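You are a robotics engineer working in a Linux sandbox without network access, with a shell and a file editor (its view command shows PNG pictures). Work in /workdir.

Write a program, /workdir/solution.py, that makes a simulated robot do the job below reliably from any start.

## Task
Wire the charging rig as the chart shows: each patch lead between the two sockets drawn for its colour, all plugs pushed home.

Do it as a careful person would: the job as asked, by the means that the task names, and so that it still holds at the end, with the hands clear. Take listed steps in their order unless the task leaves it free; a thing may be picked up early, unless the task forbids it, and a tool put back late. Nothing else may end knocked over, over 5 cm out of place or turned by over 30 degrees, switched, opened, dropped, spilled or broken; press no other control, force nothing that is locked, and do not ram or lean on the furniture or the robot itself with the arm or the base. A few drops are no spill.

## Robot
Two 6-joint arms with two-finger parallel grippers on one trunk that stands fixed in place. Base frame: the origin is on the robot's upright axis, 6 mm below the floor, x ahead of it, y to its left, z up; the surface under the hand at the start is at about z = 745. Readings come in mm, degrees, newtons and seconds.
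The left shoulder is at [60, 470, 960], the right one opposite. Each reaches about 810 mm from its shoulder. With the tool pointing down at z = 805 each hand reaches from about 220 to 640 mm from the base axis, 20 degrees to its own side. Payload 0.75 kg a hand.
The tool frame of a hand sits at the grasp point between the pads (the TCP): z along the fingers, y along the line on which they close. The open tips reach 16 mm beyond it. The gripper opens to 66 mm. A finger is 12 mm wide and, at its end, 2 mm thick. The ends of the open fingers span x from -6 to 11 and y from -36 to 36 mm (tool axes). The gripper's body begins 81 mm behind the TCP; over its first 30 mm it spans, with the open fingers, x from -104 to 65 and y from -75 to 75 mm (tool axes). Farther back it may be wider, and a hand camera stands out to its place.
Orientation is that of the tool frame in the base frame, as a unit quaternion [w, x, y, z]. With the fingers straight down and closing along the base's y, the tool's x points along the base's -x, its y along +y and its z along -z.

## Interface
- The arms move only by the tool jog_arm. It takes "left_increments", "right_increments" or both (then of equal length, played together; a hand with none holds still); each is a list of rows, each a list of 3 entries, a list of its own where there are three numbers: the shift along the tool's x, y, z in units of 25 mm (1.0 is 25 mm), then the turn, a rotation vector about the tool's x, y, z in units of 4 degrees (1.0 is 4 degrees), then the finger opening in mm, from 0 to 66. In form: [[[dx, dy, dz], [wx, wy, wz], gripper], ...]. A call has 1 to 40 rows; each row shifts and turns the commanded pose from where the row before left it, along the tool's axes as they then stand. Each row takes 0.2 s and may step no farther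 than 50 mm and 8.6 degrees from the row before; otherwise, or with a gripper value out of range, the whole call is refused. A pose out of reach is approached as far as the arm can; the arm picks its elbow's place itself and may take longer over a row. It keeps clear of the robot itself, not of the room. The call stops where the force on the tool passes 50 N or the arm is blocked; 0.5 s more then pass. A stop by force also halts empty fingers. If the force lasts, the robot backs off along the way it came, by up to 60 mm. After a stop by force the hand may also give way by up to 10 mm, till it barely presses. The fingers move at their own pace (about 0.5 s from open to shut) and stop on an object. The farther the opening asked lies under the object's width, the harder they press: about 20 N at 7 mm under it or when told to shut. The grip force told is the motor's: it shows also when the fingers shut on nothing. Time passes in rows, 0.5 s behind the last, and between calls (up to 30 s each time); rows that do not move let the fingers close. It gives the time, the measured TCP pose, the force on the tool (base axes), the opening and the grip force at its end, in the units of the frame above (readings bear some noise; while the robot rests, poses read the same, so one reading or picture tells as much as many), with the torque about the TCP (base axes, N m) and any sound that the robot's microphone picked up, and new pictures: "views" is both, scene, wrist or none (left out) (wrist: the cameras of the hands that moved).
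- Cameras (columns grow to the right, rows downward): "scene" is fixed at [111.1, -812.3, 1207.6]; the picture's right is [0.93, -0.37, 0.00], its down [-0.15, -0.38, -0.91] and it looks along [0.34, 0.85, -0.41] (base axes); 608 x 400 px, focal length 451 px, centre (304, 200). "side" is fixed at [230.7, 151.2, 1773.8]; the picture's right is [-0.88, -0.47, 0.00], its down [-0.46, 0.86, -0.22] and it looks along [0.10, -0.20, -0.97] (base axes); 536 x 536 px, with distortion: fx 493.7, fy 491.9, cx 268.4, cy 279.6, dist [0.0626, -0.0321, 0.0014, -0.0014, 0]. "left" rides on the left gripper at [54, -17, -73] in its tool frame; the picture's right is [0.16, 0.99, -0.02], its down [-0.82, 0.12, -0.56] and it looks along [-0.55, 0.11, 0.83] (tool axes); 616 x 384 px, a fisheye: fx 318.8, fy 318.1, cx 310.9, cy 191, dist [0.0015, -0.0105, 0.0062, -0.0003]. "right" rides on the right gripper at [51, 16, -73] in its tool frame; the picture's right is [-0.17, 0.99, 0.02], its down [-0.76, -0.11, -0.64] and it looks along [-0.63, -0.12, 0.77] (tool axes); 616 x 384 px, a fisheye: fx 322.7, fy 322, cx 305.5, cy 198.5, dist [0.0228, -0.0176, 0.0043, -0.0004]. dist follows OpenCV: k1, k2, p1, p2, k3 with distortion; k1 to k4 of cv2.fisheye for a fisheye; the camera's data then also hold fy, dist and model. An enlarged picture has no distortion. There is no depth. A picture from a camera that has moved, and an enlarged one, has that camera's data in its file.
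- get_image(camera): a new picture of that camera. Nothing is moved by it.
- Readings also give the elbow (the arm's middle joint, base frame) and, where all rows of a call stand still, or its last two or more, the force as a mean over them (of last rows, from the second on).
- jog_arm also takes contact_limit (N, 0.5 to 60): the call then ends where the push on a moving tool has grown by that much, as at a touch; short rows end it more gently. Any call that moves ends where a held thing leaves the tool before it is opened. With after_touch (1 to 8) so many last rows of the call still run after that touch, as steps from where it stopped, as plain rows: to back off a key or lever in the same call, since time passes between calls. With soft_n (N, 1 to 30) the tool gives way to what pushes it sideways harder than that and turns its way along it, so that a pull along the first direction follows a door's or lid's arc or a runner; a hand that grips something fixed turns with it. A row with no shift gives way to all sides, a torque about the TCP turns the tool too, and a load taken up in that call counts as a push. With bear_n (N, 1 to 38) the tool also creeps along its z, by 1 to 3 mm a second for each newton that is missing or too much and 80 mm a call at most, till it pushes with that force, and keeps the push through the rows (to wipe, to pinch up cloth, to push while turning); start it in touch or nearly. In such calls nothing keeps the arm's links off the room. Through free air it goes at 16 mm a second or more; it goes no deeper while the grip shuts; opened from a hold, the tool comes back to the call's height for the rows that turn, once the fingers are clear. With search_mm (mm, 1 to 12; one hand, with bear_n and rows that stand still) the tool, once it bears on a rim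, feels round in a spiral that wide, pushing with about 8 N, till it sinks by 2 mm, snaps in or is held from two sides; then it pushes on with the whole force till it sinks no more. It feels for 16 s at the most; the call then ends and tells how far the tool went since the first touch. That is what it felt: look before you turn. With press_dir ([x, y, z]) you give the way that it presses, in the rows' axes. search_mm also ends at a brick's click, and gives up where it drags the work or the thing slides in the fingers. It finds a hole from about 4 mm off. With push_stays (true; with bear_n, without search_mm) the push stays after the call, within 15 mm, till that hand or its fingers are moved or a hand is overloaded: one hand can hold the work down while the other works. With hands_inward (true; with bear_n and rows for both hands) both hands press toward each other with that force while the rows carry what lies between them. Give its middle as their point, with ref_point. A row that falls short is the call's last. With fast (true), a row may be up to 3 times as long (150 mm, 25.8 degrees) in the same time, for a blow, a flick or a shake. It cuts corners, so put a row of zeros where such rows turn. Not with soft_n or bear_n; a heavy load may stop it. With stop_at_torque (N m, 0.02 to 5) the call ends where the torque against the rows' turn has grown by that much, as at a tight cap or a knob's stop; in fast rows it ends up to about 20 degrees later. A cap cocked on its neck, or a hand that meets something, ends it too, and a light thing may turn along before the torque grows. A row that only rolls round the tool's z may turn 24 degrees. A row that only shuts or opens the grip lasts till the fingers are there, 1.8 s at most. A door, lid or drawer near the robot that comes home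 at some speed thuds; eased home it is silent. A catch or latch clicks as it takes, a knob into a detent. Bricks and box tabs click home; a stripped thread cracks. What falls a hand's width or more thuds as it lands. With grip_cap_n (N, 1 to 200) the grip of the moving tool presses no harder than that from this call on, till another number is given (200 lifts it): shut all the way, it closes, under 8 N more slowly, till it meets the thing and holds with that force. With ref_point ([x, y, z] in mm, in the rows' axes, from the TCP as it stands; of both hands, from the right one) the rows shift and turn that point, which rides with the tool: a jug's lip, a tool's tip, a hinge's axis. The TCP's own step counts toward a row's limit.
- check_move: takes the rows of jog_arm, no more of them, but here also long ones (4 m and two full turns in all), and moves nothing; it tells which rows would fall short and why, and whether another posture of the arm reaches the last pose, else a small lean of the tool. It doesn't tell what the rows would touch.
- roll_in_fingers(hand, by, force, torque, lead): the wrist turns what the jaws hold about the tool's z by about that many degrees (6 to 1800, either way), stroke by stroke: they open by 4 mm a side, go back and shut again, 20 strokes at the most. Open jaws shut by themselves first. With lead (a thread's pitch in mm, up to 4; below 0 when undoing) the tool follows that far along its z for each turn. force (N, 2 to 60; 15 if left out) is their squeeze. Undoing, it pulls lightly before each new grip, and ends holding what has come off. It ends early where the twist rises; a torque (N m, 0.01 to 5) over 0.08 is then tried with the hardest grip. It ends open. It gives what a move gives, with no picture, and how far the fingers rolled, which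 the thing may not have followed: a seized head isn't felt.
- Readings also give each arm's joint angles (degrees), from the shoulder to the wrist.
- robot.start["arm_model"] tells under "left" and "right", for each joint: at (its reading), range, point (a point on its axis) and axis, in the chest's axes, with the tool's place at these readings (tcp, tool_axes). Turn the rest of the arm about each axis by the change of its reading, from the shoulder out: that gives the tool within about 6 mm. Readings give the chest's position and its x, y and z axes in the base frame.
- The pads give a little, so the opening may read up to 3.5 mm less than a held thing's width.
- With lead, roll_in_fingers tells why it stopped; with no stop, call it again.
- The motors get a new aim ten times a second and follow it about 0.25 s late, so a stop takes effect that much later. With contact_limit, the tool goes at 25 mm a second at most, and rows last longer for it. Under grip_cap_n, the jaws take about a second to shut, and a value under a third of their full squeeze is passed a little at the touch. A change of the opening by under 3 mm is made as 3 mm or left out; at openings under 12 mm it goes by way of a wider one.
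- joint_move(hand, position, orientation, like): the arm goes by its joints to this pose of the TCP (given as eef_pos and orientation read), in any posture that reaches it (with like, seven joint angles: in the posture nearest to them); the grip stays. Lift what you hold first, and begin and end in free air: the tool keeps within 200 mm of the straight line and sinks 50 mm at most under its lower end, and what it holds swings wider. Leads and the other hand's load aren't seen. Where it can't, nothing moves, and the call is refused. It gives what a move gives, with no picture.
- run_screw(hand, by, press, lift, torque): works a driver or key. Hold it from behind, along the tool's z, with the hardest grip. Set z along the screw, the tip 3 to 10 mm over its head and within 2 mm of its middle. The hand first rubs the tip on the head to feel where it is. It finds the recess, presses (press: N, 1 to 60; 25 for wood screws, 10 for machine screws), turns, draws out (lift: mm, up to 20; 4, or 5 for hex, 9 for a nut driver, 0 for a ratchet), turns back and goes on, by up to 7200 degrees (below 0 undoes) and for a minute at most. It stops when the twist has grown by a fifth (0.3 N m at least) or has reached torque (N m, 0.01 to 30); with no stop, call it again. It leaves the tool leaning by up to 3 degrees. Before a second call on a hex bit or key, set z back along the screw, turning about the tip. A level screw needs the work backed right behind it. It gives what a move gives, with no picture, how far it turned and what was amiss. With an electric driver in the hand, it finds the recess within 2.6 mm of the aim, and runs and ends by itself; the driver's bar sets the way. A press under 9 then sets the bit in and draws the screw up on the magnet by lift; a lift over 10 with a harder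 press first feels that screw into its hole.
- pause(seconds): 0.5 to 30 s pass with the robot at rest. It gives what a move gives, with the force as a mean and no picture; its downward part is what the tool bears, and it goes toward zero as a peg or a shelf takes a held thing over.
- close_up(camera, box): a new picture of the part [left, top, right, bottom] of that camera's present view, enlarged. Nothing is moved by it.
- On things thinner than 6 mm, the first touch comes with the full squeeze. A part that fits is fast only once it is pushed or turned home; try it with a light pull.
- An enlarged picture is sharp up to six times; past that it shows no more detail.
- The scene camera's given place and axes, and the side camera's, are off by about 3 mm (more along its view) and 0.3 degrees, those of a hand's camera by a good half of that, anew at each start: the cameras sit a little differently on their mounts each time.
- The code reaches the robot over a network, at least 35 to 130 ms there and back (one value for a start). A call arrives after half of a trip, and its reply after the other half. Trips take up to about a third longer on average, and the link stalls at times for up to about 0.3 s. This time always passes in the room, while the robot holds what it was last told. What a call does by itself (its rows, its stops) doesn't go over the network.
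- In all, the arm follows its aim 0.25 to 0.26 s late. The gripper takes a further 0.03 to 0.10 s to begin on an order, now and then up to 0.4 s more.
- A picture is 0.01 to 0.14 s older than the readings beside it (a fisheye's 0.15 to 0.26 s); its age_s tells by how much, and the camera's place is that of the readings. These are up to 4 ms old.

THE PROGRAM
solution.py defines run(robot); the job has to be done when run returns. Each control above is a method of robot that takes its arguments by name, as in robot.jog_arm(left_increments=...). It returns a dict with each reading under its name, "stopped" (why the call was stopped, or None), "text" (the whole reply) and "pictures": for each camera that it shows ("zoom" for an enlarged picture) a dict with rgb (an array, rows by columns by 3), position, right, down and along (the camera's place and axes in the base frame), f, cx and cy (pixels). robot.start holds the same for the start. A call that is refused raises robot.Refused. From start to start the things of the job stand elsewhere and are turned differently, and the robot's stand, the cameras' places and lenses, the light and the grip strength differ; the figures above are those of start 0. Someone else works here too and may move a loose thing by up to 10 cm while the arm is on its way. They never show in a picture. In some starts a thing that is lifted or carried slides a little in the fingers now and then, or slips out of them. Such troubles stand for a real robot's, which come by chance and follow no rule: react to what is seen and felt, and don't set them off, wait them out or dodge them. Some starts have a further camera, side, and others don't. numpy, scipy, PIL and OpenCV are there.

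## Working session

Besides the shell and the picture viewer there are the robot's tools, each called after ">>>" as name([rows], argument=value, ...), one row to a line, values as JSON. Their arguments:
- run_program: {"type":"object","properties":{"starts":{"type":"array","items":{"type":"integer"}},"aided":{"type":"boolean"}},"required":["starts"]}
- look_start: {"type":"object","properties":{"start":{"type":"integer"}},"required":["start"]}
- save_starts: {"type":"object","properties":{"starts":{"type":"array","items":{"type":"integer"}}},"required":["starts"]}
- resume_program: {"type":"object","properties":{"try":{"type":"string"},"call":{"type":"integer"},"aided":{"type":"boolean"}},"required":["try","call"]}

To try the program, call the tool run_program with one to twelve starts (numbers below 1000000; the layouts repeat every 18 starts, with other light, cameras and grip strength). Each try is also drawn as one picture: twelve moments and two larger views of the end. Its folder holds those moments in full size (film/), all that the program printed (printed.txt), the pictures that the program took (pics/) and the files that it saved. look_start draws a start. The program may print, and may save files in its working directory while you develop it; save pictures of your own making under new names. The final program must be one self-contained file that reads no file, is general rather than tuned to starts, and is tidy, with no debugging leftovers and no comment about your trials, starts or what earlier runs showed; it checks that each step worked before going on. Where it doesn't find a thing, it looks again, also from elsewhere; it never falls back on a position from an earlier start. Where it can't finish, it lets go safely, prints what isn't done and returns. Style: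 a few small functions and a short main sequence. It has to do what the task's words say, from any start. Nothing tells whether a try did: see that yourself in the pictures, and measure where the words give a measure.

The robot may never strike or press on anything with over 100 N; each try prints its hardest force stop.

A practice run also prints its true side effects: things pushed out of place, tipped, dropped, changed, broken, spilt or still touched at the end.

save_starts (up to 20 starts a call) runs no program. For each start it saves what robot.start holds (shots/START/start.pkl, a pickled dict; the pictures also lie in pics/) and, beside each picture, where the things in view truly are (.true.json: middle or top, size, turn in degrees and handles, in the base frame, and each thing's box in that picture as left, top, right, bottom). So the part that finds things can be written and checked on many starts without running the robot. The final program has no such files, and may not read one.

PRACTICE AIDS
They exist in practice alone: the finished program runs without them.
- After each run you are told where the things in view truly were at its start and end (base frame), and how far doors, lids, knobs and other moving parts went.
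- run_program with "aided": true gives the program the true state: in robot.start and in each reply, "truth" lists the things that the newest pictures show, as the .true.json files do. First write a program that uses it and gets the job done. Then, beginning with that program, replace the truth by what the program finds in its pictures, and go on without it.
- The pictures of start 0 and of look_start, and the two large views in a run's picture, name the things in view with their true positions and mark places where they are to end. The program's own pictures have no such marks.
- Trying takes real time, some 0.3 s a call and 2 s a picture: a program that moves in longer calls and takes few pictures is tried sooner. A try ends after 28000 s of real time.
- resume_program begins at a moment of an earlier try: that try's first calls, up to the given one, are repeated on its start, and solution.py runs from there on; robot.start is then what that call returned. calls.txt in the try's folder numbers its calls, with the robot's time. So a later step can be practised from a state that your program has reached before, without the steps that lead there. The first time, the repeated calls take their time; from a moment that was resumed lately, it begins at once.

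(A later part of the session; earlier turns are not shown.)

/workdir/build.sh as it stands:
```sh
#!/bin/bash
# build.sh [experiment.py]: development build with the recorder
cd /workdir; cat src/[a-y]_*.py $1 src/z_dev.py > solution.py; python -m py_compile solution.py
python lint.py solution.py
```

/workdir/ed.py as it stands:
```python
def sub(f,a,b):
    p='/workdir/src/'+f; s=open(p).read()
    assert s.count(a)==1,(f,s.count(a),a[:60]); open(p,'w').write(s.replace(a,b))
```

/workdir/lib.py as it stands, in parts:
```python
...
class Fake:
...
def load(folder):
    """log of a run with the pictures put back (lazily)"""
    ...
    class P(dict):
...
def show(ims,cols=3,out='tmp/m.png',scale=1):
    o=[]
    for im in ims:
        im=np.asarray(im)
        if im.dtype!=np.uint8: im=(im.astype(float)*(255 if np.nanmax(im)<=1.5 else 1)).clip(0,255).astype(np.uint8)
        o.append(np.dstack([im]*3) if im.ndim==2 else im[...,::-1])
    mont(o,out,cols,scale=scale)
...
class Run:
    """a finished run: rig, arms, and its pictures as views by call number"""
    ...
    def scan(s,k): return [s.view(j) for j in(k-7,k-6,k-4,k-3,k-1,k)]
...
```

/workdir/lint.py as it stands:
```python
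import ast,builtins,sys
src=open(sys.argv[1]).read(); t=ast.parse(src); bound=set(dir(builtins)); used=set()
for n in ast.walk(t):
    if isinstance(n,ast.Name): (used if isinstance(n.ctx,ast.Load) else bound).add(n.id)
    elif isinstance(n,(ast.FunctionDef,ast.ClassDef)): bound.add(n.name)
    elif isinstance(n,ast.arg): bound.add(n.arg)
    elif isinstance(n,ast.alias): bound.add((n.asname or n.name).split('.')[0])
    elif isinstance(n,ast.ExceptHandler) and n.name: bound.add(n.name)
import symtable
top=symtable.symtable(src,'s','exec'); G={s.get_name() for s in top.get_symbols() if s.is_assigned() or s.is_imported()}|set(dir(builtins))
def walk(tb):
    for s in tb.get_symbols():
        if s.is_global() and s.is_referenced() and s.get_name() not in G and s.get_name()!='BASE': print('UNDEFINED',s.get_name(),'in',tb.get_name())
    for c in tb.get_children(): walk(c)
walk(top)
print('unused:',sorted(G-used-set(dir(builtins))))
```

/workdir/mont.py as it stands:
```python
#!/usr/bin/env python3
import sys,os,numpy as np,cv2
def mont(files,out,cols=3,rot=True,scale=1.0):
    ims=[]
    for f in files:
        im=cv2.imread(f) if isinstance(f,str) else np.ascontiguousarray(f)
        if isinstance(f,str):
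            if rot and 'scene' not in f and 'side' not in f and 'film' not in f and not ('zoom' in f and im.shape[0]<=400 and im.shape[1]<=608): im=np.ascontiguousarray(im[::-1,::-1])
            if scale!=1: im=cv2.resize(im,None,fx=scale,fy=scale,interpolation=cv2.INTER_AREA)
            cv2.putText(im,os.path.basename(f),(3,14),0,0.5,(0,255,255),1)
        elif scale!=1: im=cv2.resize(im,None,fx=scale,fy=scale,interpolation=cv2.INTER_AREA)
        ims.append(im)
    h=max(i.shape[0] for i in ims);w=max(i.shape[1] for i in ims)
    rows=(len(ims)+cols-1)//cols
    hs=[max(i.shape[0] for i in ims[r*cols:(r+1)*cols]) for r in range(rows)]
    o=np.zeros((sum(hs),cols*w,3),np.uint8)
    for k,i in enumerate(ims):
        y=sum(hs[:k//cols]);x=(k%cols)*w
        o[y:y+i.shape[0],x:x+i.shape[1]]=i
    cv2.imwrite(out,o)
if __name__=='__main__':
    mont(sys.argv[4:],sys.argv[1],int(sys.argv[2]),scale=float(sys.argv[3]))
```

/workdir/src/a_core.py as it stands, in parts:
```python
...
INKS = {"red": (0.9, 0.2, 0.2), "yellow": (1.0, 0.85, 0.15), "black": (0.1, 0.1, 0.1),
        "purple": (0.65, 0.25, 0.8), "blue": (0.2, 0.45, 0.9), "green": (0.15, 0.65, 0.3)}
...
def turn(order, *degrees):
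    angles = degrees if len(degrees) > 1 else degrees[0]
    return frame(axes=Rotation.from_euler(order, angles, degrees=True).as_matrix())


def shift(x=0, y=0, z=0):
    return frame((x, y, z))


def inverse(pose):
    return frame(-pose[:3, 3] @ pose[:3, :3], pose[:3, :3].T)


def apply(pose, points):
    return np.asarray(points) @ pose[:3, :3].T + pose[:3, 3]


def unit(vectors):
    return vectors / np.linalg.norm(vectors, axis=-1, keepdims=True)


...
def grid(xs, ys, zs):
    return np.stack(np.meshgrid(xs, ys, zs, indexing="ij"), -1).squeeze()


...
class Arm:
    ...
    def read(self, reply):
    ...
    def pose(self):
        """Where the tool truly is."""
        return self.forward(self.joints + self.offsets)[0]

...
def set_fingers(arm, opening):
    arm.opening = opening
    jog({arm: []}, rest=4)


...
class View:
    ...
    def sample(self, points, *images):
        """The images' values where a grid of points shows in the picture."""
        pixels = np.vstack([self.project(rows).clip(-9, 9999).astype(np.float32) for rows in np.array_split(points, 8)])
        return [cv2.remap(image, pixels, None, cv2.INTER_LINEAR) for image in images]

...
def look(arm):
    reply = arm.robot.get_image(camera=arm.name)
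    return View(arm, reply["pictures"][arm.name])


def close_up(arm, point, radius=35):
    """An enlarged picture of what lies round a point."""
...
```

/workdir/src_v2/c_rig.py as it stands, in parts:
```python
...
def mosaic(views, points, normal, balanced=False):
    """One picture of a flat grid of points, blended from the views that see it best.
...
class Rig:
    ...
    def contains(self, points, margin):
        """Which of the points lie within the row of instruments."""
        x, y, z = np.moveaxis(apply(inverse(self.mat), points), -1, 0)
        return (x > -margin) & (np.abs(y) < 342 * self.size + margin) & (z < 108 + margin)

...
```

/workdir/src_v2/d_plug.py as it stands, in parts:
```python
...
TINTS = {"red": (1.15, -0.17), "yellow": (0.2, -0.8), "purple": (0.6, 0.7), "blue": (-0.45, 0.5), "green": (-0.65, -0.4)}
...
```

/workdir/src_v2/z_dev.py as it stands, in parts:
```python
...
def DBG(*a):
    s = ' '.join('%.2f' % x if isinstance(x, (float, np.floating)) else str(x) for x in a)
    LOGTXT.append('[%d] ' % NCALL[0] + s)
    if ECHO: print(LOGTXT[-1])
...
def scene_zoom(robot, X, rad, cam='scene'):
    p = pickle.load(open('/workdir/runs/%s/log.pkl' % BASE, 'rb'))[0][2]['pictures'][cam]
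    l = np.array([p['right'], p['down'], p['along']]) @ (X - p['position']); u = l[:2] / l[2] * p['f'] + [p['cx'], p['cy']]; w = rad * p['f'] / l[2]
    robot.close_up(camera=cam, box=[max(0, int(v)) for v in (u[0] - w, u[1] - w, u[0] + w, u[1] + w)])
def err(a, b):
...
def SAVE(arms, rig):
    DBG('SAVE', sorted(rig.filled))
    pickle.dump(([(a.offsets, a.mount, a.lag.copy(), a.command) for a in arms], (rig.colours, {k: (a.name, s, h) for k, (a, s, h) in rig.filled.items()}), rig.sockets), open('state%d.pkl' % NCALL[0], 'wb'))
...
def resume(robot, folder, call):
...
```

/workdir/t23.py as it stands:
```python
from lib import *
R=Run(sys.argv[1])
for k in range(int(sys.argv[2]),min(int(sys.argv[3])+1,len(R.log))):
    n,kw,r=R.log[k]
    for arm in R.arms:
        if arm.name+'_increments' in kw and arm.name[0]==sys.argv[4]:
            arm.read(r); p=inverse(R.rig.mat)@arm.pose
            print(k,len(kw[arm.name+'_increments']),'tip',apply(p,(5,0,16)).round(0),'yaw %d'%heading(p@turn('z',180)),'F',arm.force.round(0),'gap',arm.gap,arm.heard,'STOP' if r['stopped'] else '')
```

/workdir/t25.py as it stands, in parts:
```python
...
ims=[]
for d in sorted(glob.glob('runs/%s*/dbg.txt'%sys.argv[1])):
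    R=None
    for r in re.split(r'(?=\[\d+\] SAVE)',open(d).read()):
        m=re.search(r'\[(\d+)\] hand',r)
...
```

View /workdir/tmp/m1.png

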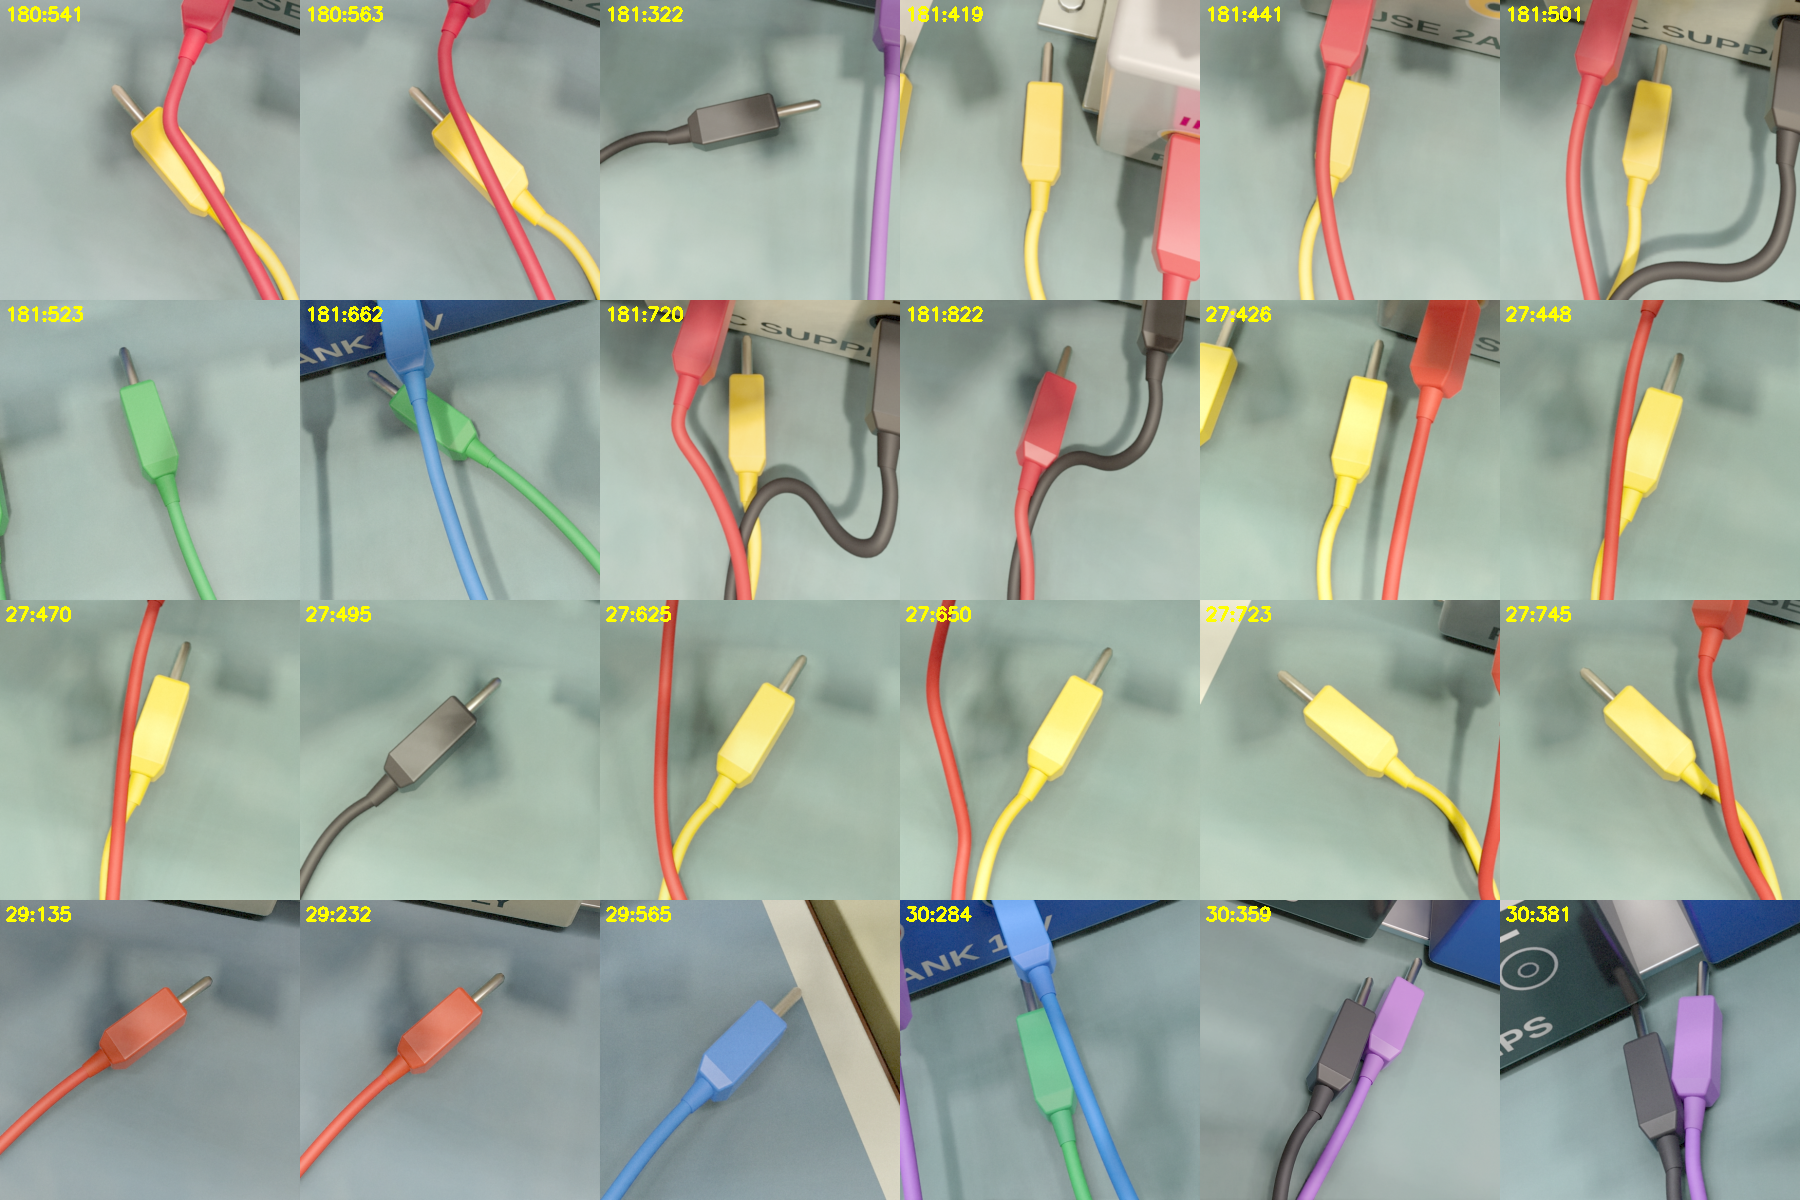

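View /workdir/tmp/m2.png

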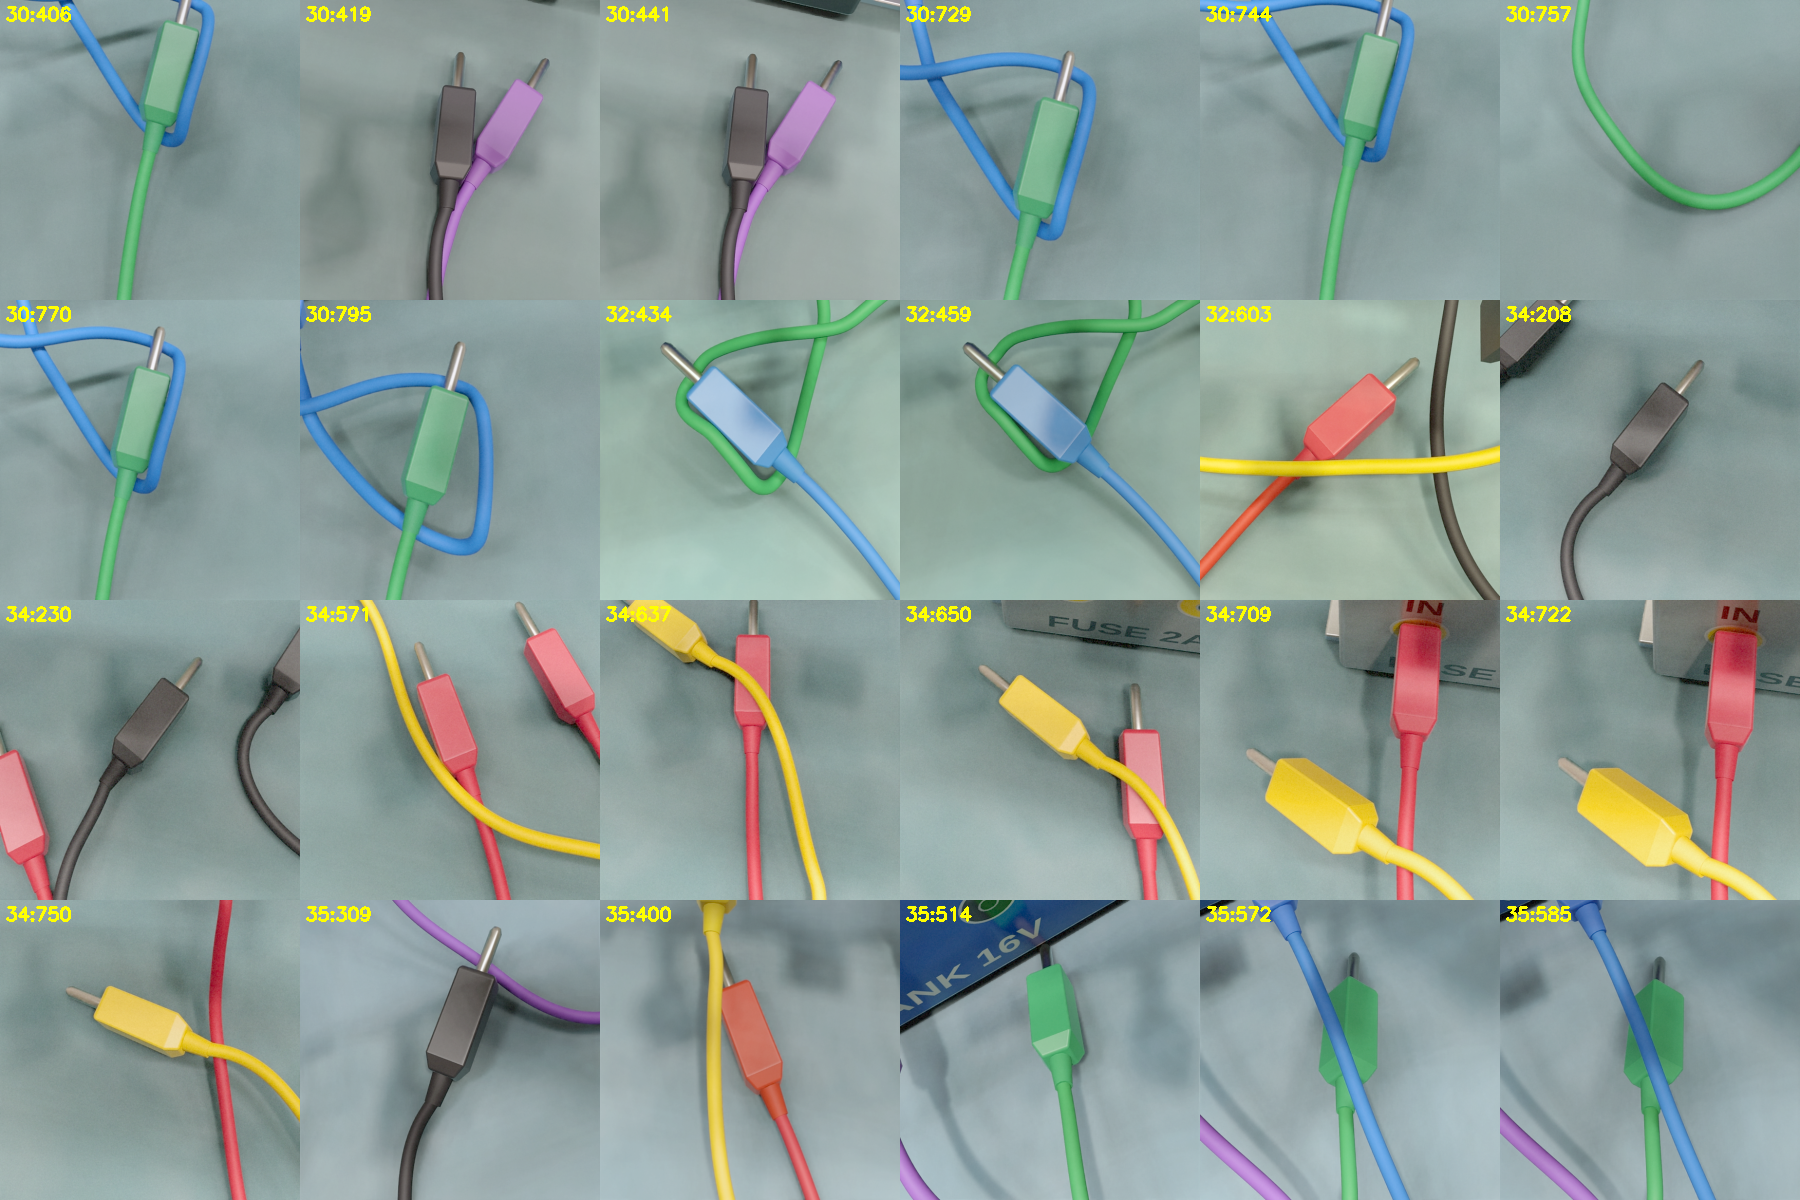

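```bash
cd /workdir && ls runs/025_start35 | head -20 | tr '\n' ' '; ls runs/025_start35/film; python t23.py 025_start35 953 964 r | cut -c1-150; ls exp*.py | tr '\n' ' '; tail -30 $(ls -t exp*.py | head -1)
```

```text
calls.txt dbg.txt film film.png fits.pkl log.pkl pics printed.txt solution.py state133.pkl state169.pkl state206.pkl state244.pkl state281.pkl state309.pkl state324.pkl state364.pkl state400.pkl state432.pkl state476.pkl 00_0s.png
01_50s.png
02_97s.png
03_178s.png
04_253s.png
05_408s.png
06_566s.png
07_865s.png
08_1013s.png
09_1188s.png
10_1468s.png
11_1708s.png
954 11 tip [-112. -206.   57.] yaw -38 F [2. 1. 4.] gap 21.2  
955 7 tip [-114. -205.   16.] yaw -38 F [ 2. -0.  2.] gap 21.2  
956 7 tip [-118. -207.   -6.] yaw -38 F [-12.  -5.   8.] gap 20.5  
957 4 tip [-117. -206.   -6.] yaw -39 F [-5. -2.  6.] gap 1.8  
958 12 tip [-139. -257.    8.] yaw -38 F [14.  5. -2.] gap 2.1  
959 3 tip [-139. -257.    8.] yaw -38 F [6. 2. 1.] gap 2.1  
960 4 tip [-139. -256.    8.] yaw -38 F [ 6.  3. -1.] gap 20.7  
961 8 tip [-142. -256.   74.] yaw -39 F [ 4.  2. -7.] gap 20.5  
962 16 tip [-136. -243.   99.] yaw -27 F [ 21.  13. -10.] gap 62.1  STOP
963 17 tip [-136. -244.  108.] yaw -23 F [ 9.  5. -9.] gap 53.6  STOP
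964 15 tip [-137. -238.  111.] yaw -17 F [ 12.   9. -11.] gap 63.7  STOPls: cannot access 'exp*.py': No such file or directory
ls: cannot access 'exp*.py': No such file or directory
```

```bash
cd /workdir && cat > x_hook.py <<'E'


BASE = '025_start35'
def run(robot):
    arms, rig, held = resume(robot, BASE, 961)
    a = arms[1]; tip = apply(a.pose, (5, 0, 10))
    DBG(list(pickle.load(open('/workdir/runs/%s/log.pkl' % BASE, 'rb'))[0][2]['pictures']))
    look(a); scene_zoom(robot, tip, 60); scene_zoom(robot, tip, 160)
    set_fingers(a, 66)
    look(a); scene_zoom(robot, tip, 60)
    set_fingers(a, 0)
    look(a); scene_zoom(robot, tip, 60)
E
./build.sh x_hook.py
```

```text
unused: ['_', 'restore']
```

>>> resume_program(try="025_start35", call=961)

```text
start 35: the program ran to its end; ended at 1698 s after 3 calls; force stops 0; side effects: rig blue lead is still touched; picture: runs/026_start35/film.png
truly, at the start (base frame, mm): red patch lead middle [362.0, 126.0, 744.0]; red patch plug middle [446.0, 185.0, 746.0], turned -70.0 degrees; red patch plug middle [464.0, 136.0, 746.0], turned -70.0 degrees; yellow patch lead middle [302.0, 231.0, 743.0]; yellow patch plug middle [391.0, 290.0, 746.0], turned -71.0 degrees; yellow patch plug middle [408.0, 241.0, 746.0], turned -71.0 degrees; purple patch lead middle [409.0, -149.0, 744.0]; purple patch plug middle [490.0, -87.0, 746.0], turned -66.0 degrees; purple patch plug middle [509.0, -134.0, 746.0], turned -67.0 degrees; black patch lead middle [336.0, 52.0, 744.0]; black patch plug middle [442.0, 33.0, 746.0], turned -114.0 degrees; black patch plug middle [421.0, -14.0, 746.0], turned -114.0 degrees; blue patch lead middle [425.0, -292.0, 743.0]; blue patch plug middle [525.0, -269.0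, 746.0], turned -92.0 degrees; blue patch plug middle [524.0, -321.0, 746.0], turned -92.0 degrees; green patch lead middle [419.0, -215.0, 744.0]
truly, at the end (base frame, mm): red patch lead middle [437.0, 180.0, 767.0]; red patch plug middle [508.0, 276.0, 785.0], turned -82.0 degrees; red patch plug middle [521.0, 165.0, 785.0], turned -83.0 degrees; yellow patch lead middle [477.0, 177.0, 806.0]; yellow patch plug middle [512.0, 234.0, 785.0], turned -84.0 degrees; yellow patch plug middle [536.0, 36.0, 785.0], turned -84.0 degrees; purple patch lead middle [461.0, -95.0, 763.0]; purple patch plug middle [541.0, -13.0, 785.0], turned -83.0 degrees; purple patch plug middle [554.0, -124.0, 785.0], turned -83.0 degrees; black patch lead middle [444.0, 26.0, 767.0]; black patch plug middle [527.0, 108.0, 785.0], turned -84.0 degrees; black patch plug middle [549.0, -79.0, 785.0], turned -84.0 degrees; blue patch lead middle [478.0, -258.0, 800.0]; blue patch plug middle [559.0, -168.0, 785.0], turned -83.0 degrees; blue patch plug middle [569.0, -279.0, 785.0], turned -82.0 degrees; green patch lead middle [512.0, -280.0, 787.0]
CRASH /tools/robot_link.py", line 54, in _answer
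Refused: 419 is not a number from 0 to 400
```

```bash
cd /workdir && python - <<'E'
from ed import sub
sub('z_dev.py','box=[max(0, int(v)) for v in (u[0] - w, u[1] - w, u[0] + w, u[1] + w)])',"box=np.clip([u[0] - w, u[1] - w, u[0] + w, u[1] + w], 0, [608, 400] * 2 if cam == 'scene' else 536).astype(int).tolist())")
E
cat > x_hook.py <<'E'


BASE = '025_start35'
def run(robot):
    arms, rig, held = resume(robot, BASE, 961)
    a = arms[1]; tip = apply(a.pose, (5, 0, 10))
    look(a); scene_zoom(robot, tip, 50); close_up(a, tip, 30)
    set_fingers(a, 66)
    look(a); scene_zoom(robot, tip, 60)
    set_fingers(a, 0)
    look(a); scene_zoom(robot, tip, 50); close_up(a, tip, 30)
E
./build.sh x_hook.py
```

```text
unused: ['_', 'restore']
```

>>> resume_program(try="025_start35", call=961)

```text
start 35: the program ran to its end; ended at 1702 s after 10 calls; force stops 0; side effects: none; picture: runs/027_start35/film.png
truly, at the start (base frame, mm): red patch lead middle [362.0, 126.0, 744.0]; red patch plug middle [446.0, 185.0, 746.0], turned -70.0 degrees; red patch plug middle [464.0, 136.0, 746.0], turned -70.0 degrees; yellow patch lead middle [302.0, 231.0, 743.0]; yellow patch plug middle [391.0, 290.0, 746.0], turned -71.0 degrees; yellow patch plug middle [408.0, 241.0, 746.0], turned -71.0 degrees; purple patch lead middle [409.0, -149.0, 744.0]; purple patch plug middle [490.0, -87.0, 746.0], turned -66.0 degrees; purple patch plug middle [509.0, -134.0, 746.0], turned -67.0 degrees; black patch lead middle [336.0, 52.0, 744.0]; black patch plug middle [442.0, 33.0, 746.0], turned -114.0 degrees; black patch plug middle [421.0, -14.0, 746.0], turned -114.0 degrees; blue patch lead middle [425.0, -292.0, 743.0]; blue patch plug middle [525.0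, -269.0, 746.0], turned -92.0 degrees; blue patch plug middle [524.0, -321.0, 746.0], turned -92.0 degrees; green patch lead middle [419.0, -215.0, 744.0]
truly, at the end (base frame, mm): red patch lead middle [437.0, 180.0, 767.0]; red patch plug middle [508.0, 276.0, 785.0], turned -82.0 degrees; red patch plug middle [521.0, 165.0, 785.0], turned -83.0 degrees; yellow patch lead middle [477.0, 177.0, 806.0]; yellow patch plug middle [512.0, 234.0, 785.0], turned -84.0 degrees; yellow patch plug middle [536.0, 36.0, 785.0], turned -84.0 degrees; purple patch lead middle [461.0, -95.0, 764.0]; purple patch plug middle [541.0, -13.0, 785.0], turned -83.0 degrees; purple patch plug middle [554.0, -124.0, 785.0], turned -83.0 degrees; black patch lead middle [444.0, 26.0, 767.0]; black patch plug middle [527.0, 108.0, 785.0], turned -84.0 degrees; black patch plug middle [549.0, -79.0, 785.0], turned -84.0 degrees; blue patch lead middle [476.0, -255.0, 770.0]; blue patch plug middle [559.0, -169.0, 785.0], turned -82.0 degrees; blue patch plug middle [569.0, -279.0, 785.0], turned -82.0 degrees; green patch lead middle [514.0, -269.0, 768.0]
```

```bash
cd /workdir && ls runs/027_start35/pics && python - <<'E'
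from mont import mont
import glob,cv2
fs=sorted(glob.glob('runs/027_start35/pics/*.png'))
mont([cv2.resize(im,None,fx=450/im.shape[0],fy=450/im.shape[0])[:,:640] for im in map(cv2.imread,fs[-8:])],'tmp/m.png',3)
E
```

```text
1024_right.json
1024_right.png
1025_zoom.json
1025_zoom.png
1026_zoom.json
1026_zoom.png
1028_right.json
1028_right.png
1029_zoom.json
1029_zoom.png
1031_right.json
1031_right.png
1032_zoom.json
1032_zoom.png
1033_zoom.json
1033_zoom.png
```

View /workdir/tmp/m.png

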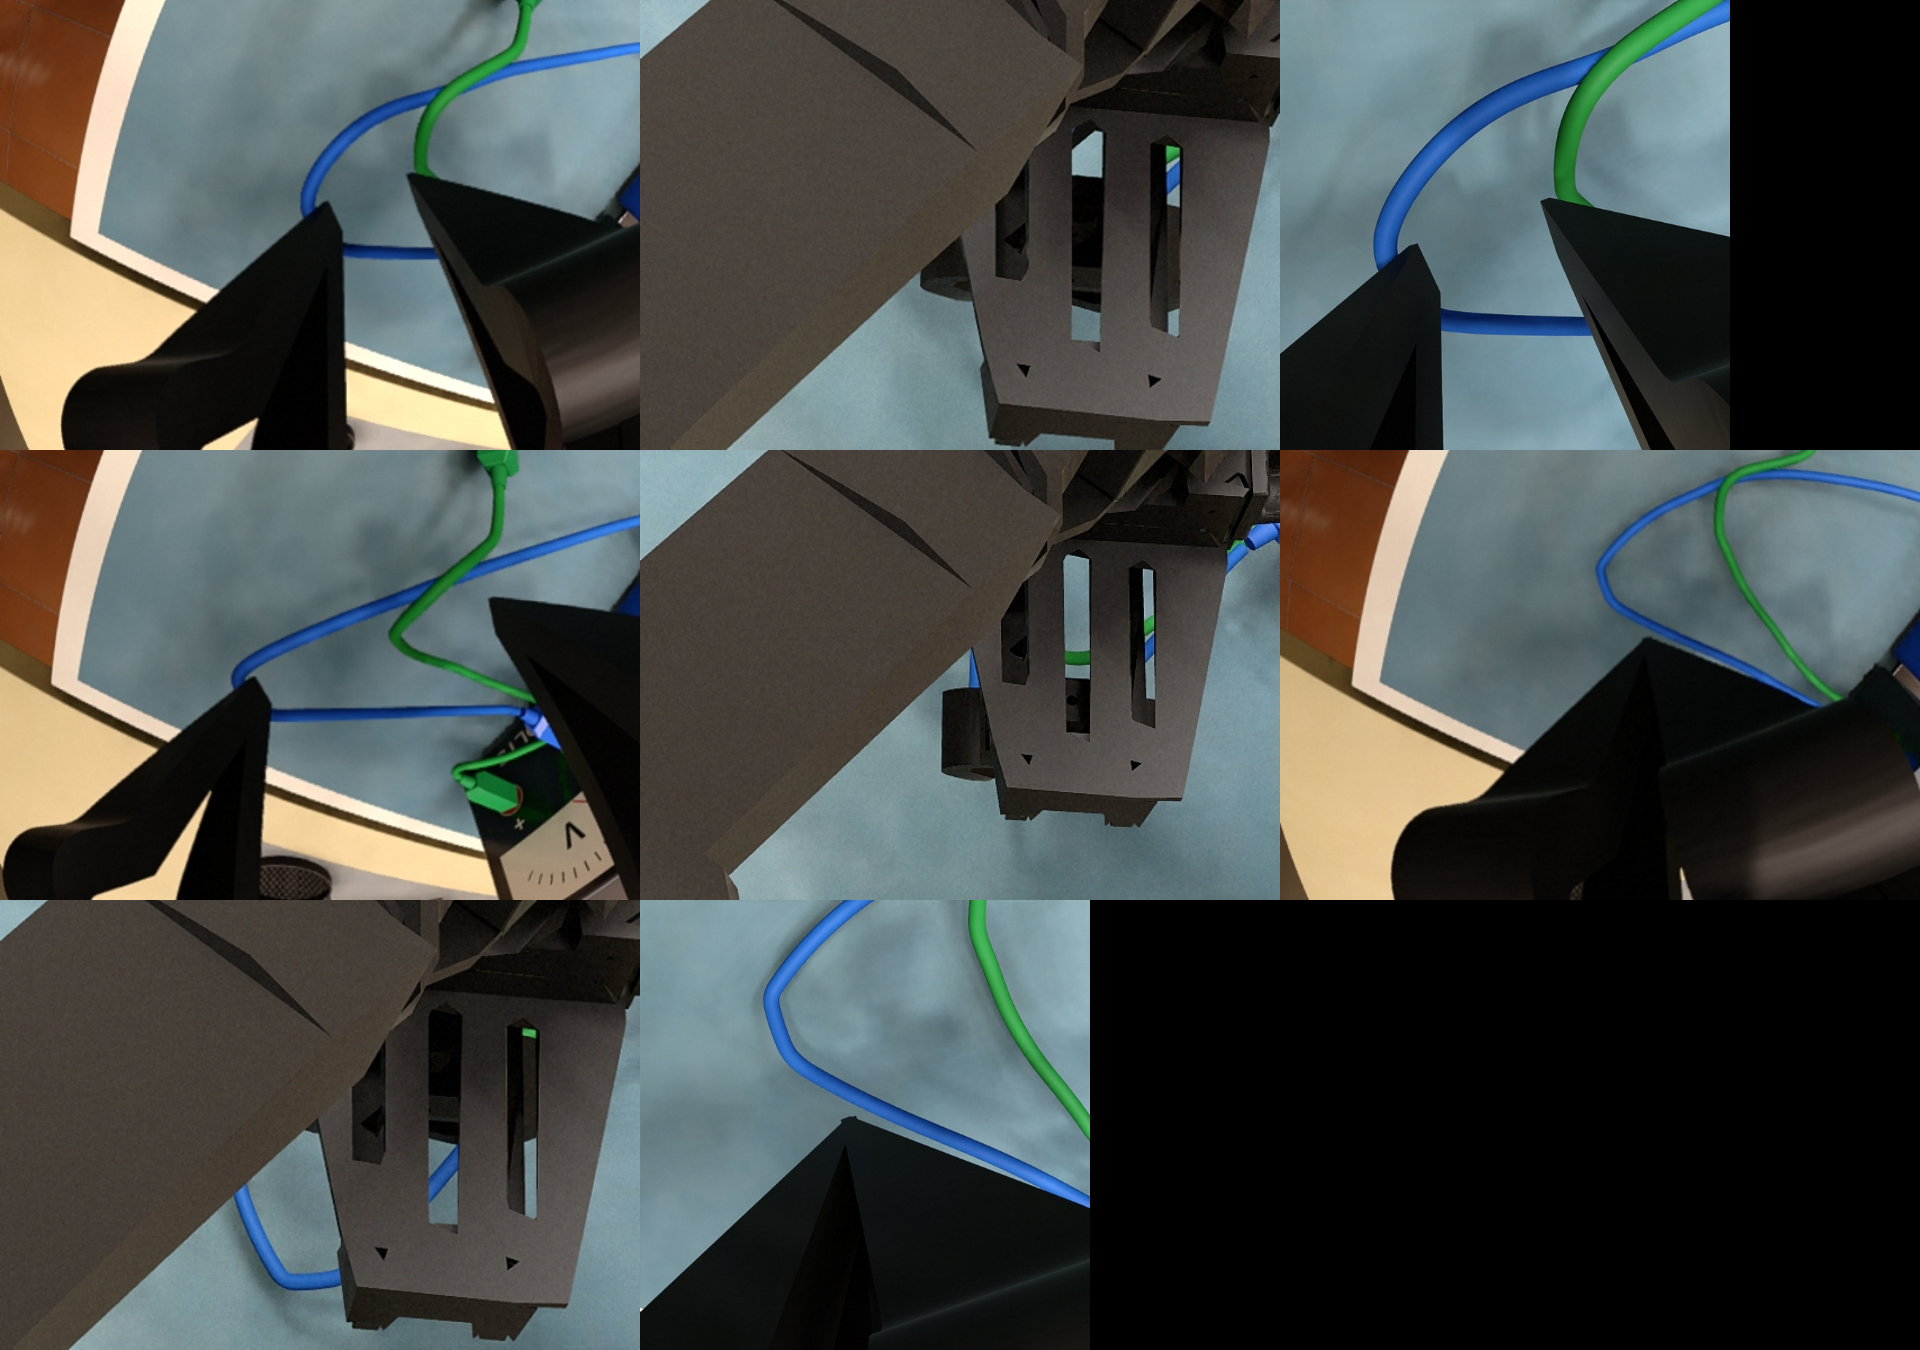

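```bash
cd /workdir && cat > t28.py <<'E'
"""t28.py RUN pattern first count: 3D cords round the plug"""
from lib import *
import re
def colour_maps(picture):
    ratio = np.log(0.94 * picture ** 2 + 0.06)
    tint = ratio[..., ::2] - ratio[..., 1:2] - np.float32([0.1, 0])
    tints = np.float32(list(TINTS.values()))
    nearest = (tint @ unit(tints).T).argmax(-1)
    maps = {colour: ((tint @ own / (own @ own) - 0.35) / 0.3).clip(0, 2) * (nearest == k) for k, (colour, own) in enumerate(zip(TINTS, tints))}
    dark = ((tint[..., 0] - ratio.max(-1) - 0.1) / 0.3).clip(0, 3)
    return maps | {"black": dark * (3 - 6 * np.linalg.norm(tint, axis=-1)).clip(0, 1)}
def solid(rig, views, plug):
    cells = apply(plug, grid(range(-130, 50, 2), range(-80, 80, 2), range(-4, 56, 4))).reshape(90, -1, 3)
    votes, bare = dict.fromkeys(INKS, 0), 0
    for view in sorted(views, key=lambda view: np.linalg.norm(view.pose[:3, 3] - plug[:3, 3]))[:4]:
        picture = mosaic([view], cells, (0, 0, 1), balanced=True)
        seen = picture.any(-1)
        shows = {c: (m > 0.3) & seen for c, m in colour_maps(picture).items()}
        for c in votes: votes[c] = votes[c] + shows[c]
        bare = bare + (seen & ~np.any(list(shows.values()), 0))
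    return {c: cells[(votes[c] >= 2) & (bare == 0) & ~rig.contains(cells, 3)] for c in INKS}
def draw(P, plug):
    im = np.full((400, 300, 3), 200, np.uint8)
    pts = [(p, c) for c in P for p in apply(inverse(plug), P[c])]
    for (x, y, z), c in sorted(pts, key=lambda t: t[0][2]):
        col = np.array(INKS[c]) * 255
        cv2.circle(im, (int(150 - y * 1.7), int(85 - x * 1.7)), 2, (col * (0.6 if z < 13 else 0.6) + (100 if z >= 13 else 0)).tolist(), -1)
        cv2.circle(im, (int(215 + x * 1.6), int(390 - z * 1.5)), 1, col.tolist(), -1)
    cv2.rectangle(im, (140, 85), (160, 136), (255, 255, 255)); im[:, 0] = 0; im[0] = 0
    return im
ims=[]; n=0; a,b=int(sys.argv[3]),int(sys.argv[4])
for d in sorted(glob.glob('runs/%s*/dbg.txt'%sys.argv[1])):
    R=None
    for r in re.split(r'(?=\[\d+\] SAVE)',open(d).read()):
        m=re.search(r'\[(\d+)\] fit1 \[(.*?)\]',r)
        if m and re.search(sys.argv[2],r):
            n+=1
            if n<a or (n-a)%b or len(ims)>=36: continue
            R=R or Run(d.split('/')[1]); k=int(m.group(1)); e=[float(x) for x in m.group(2).split()]
            plug=R.rig.mat@shift(*e[:2])@turn('z',e[5])
            if abs(e[5])>100: plug=plug@shift(-28)@turn('z',180)
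            V=R.scan(max(s for s in R.scans if s<k))+[R.view(k-1)]
            t=time.time(); P=solid(R.rig,V,plug); t=time.time()-t
            area=apply(plug,grid(np.arange(50,-185.2,-1/1.7),np.arange(88,-88.4,-1/1.7),[0]))
            im=(np.sqrt(V[-1].sample(area,V[-1].rgb)[0]/255.)*255).astype(np.uint8); cv2.putText(im,d.split('/')[1].split('start')[1]+':'+r[1:r.index(']')],(5,380),0,.6,(255,255,0),2)
            ims+=[im,draw(P,plug)]
print(t); show(ims,6)
E
python t28.py 025 'TROUBLE|tug|NOSNAP' 1 5
```

```text
0.14391255378723145
```

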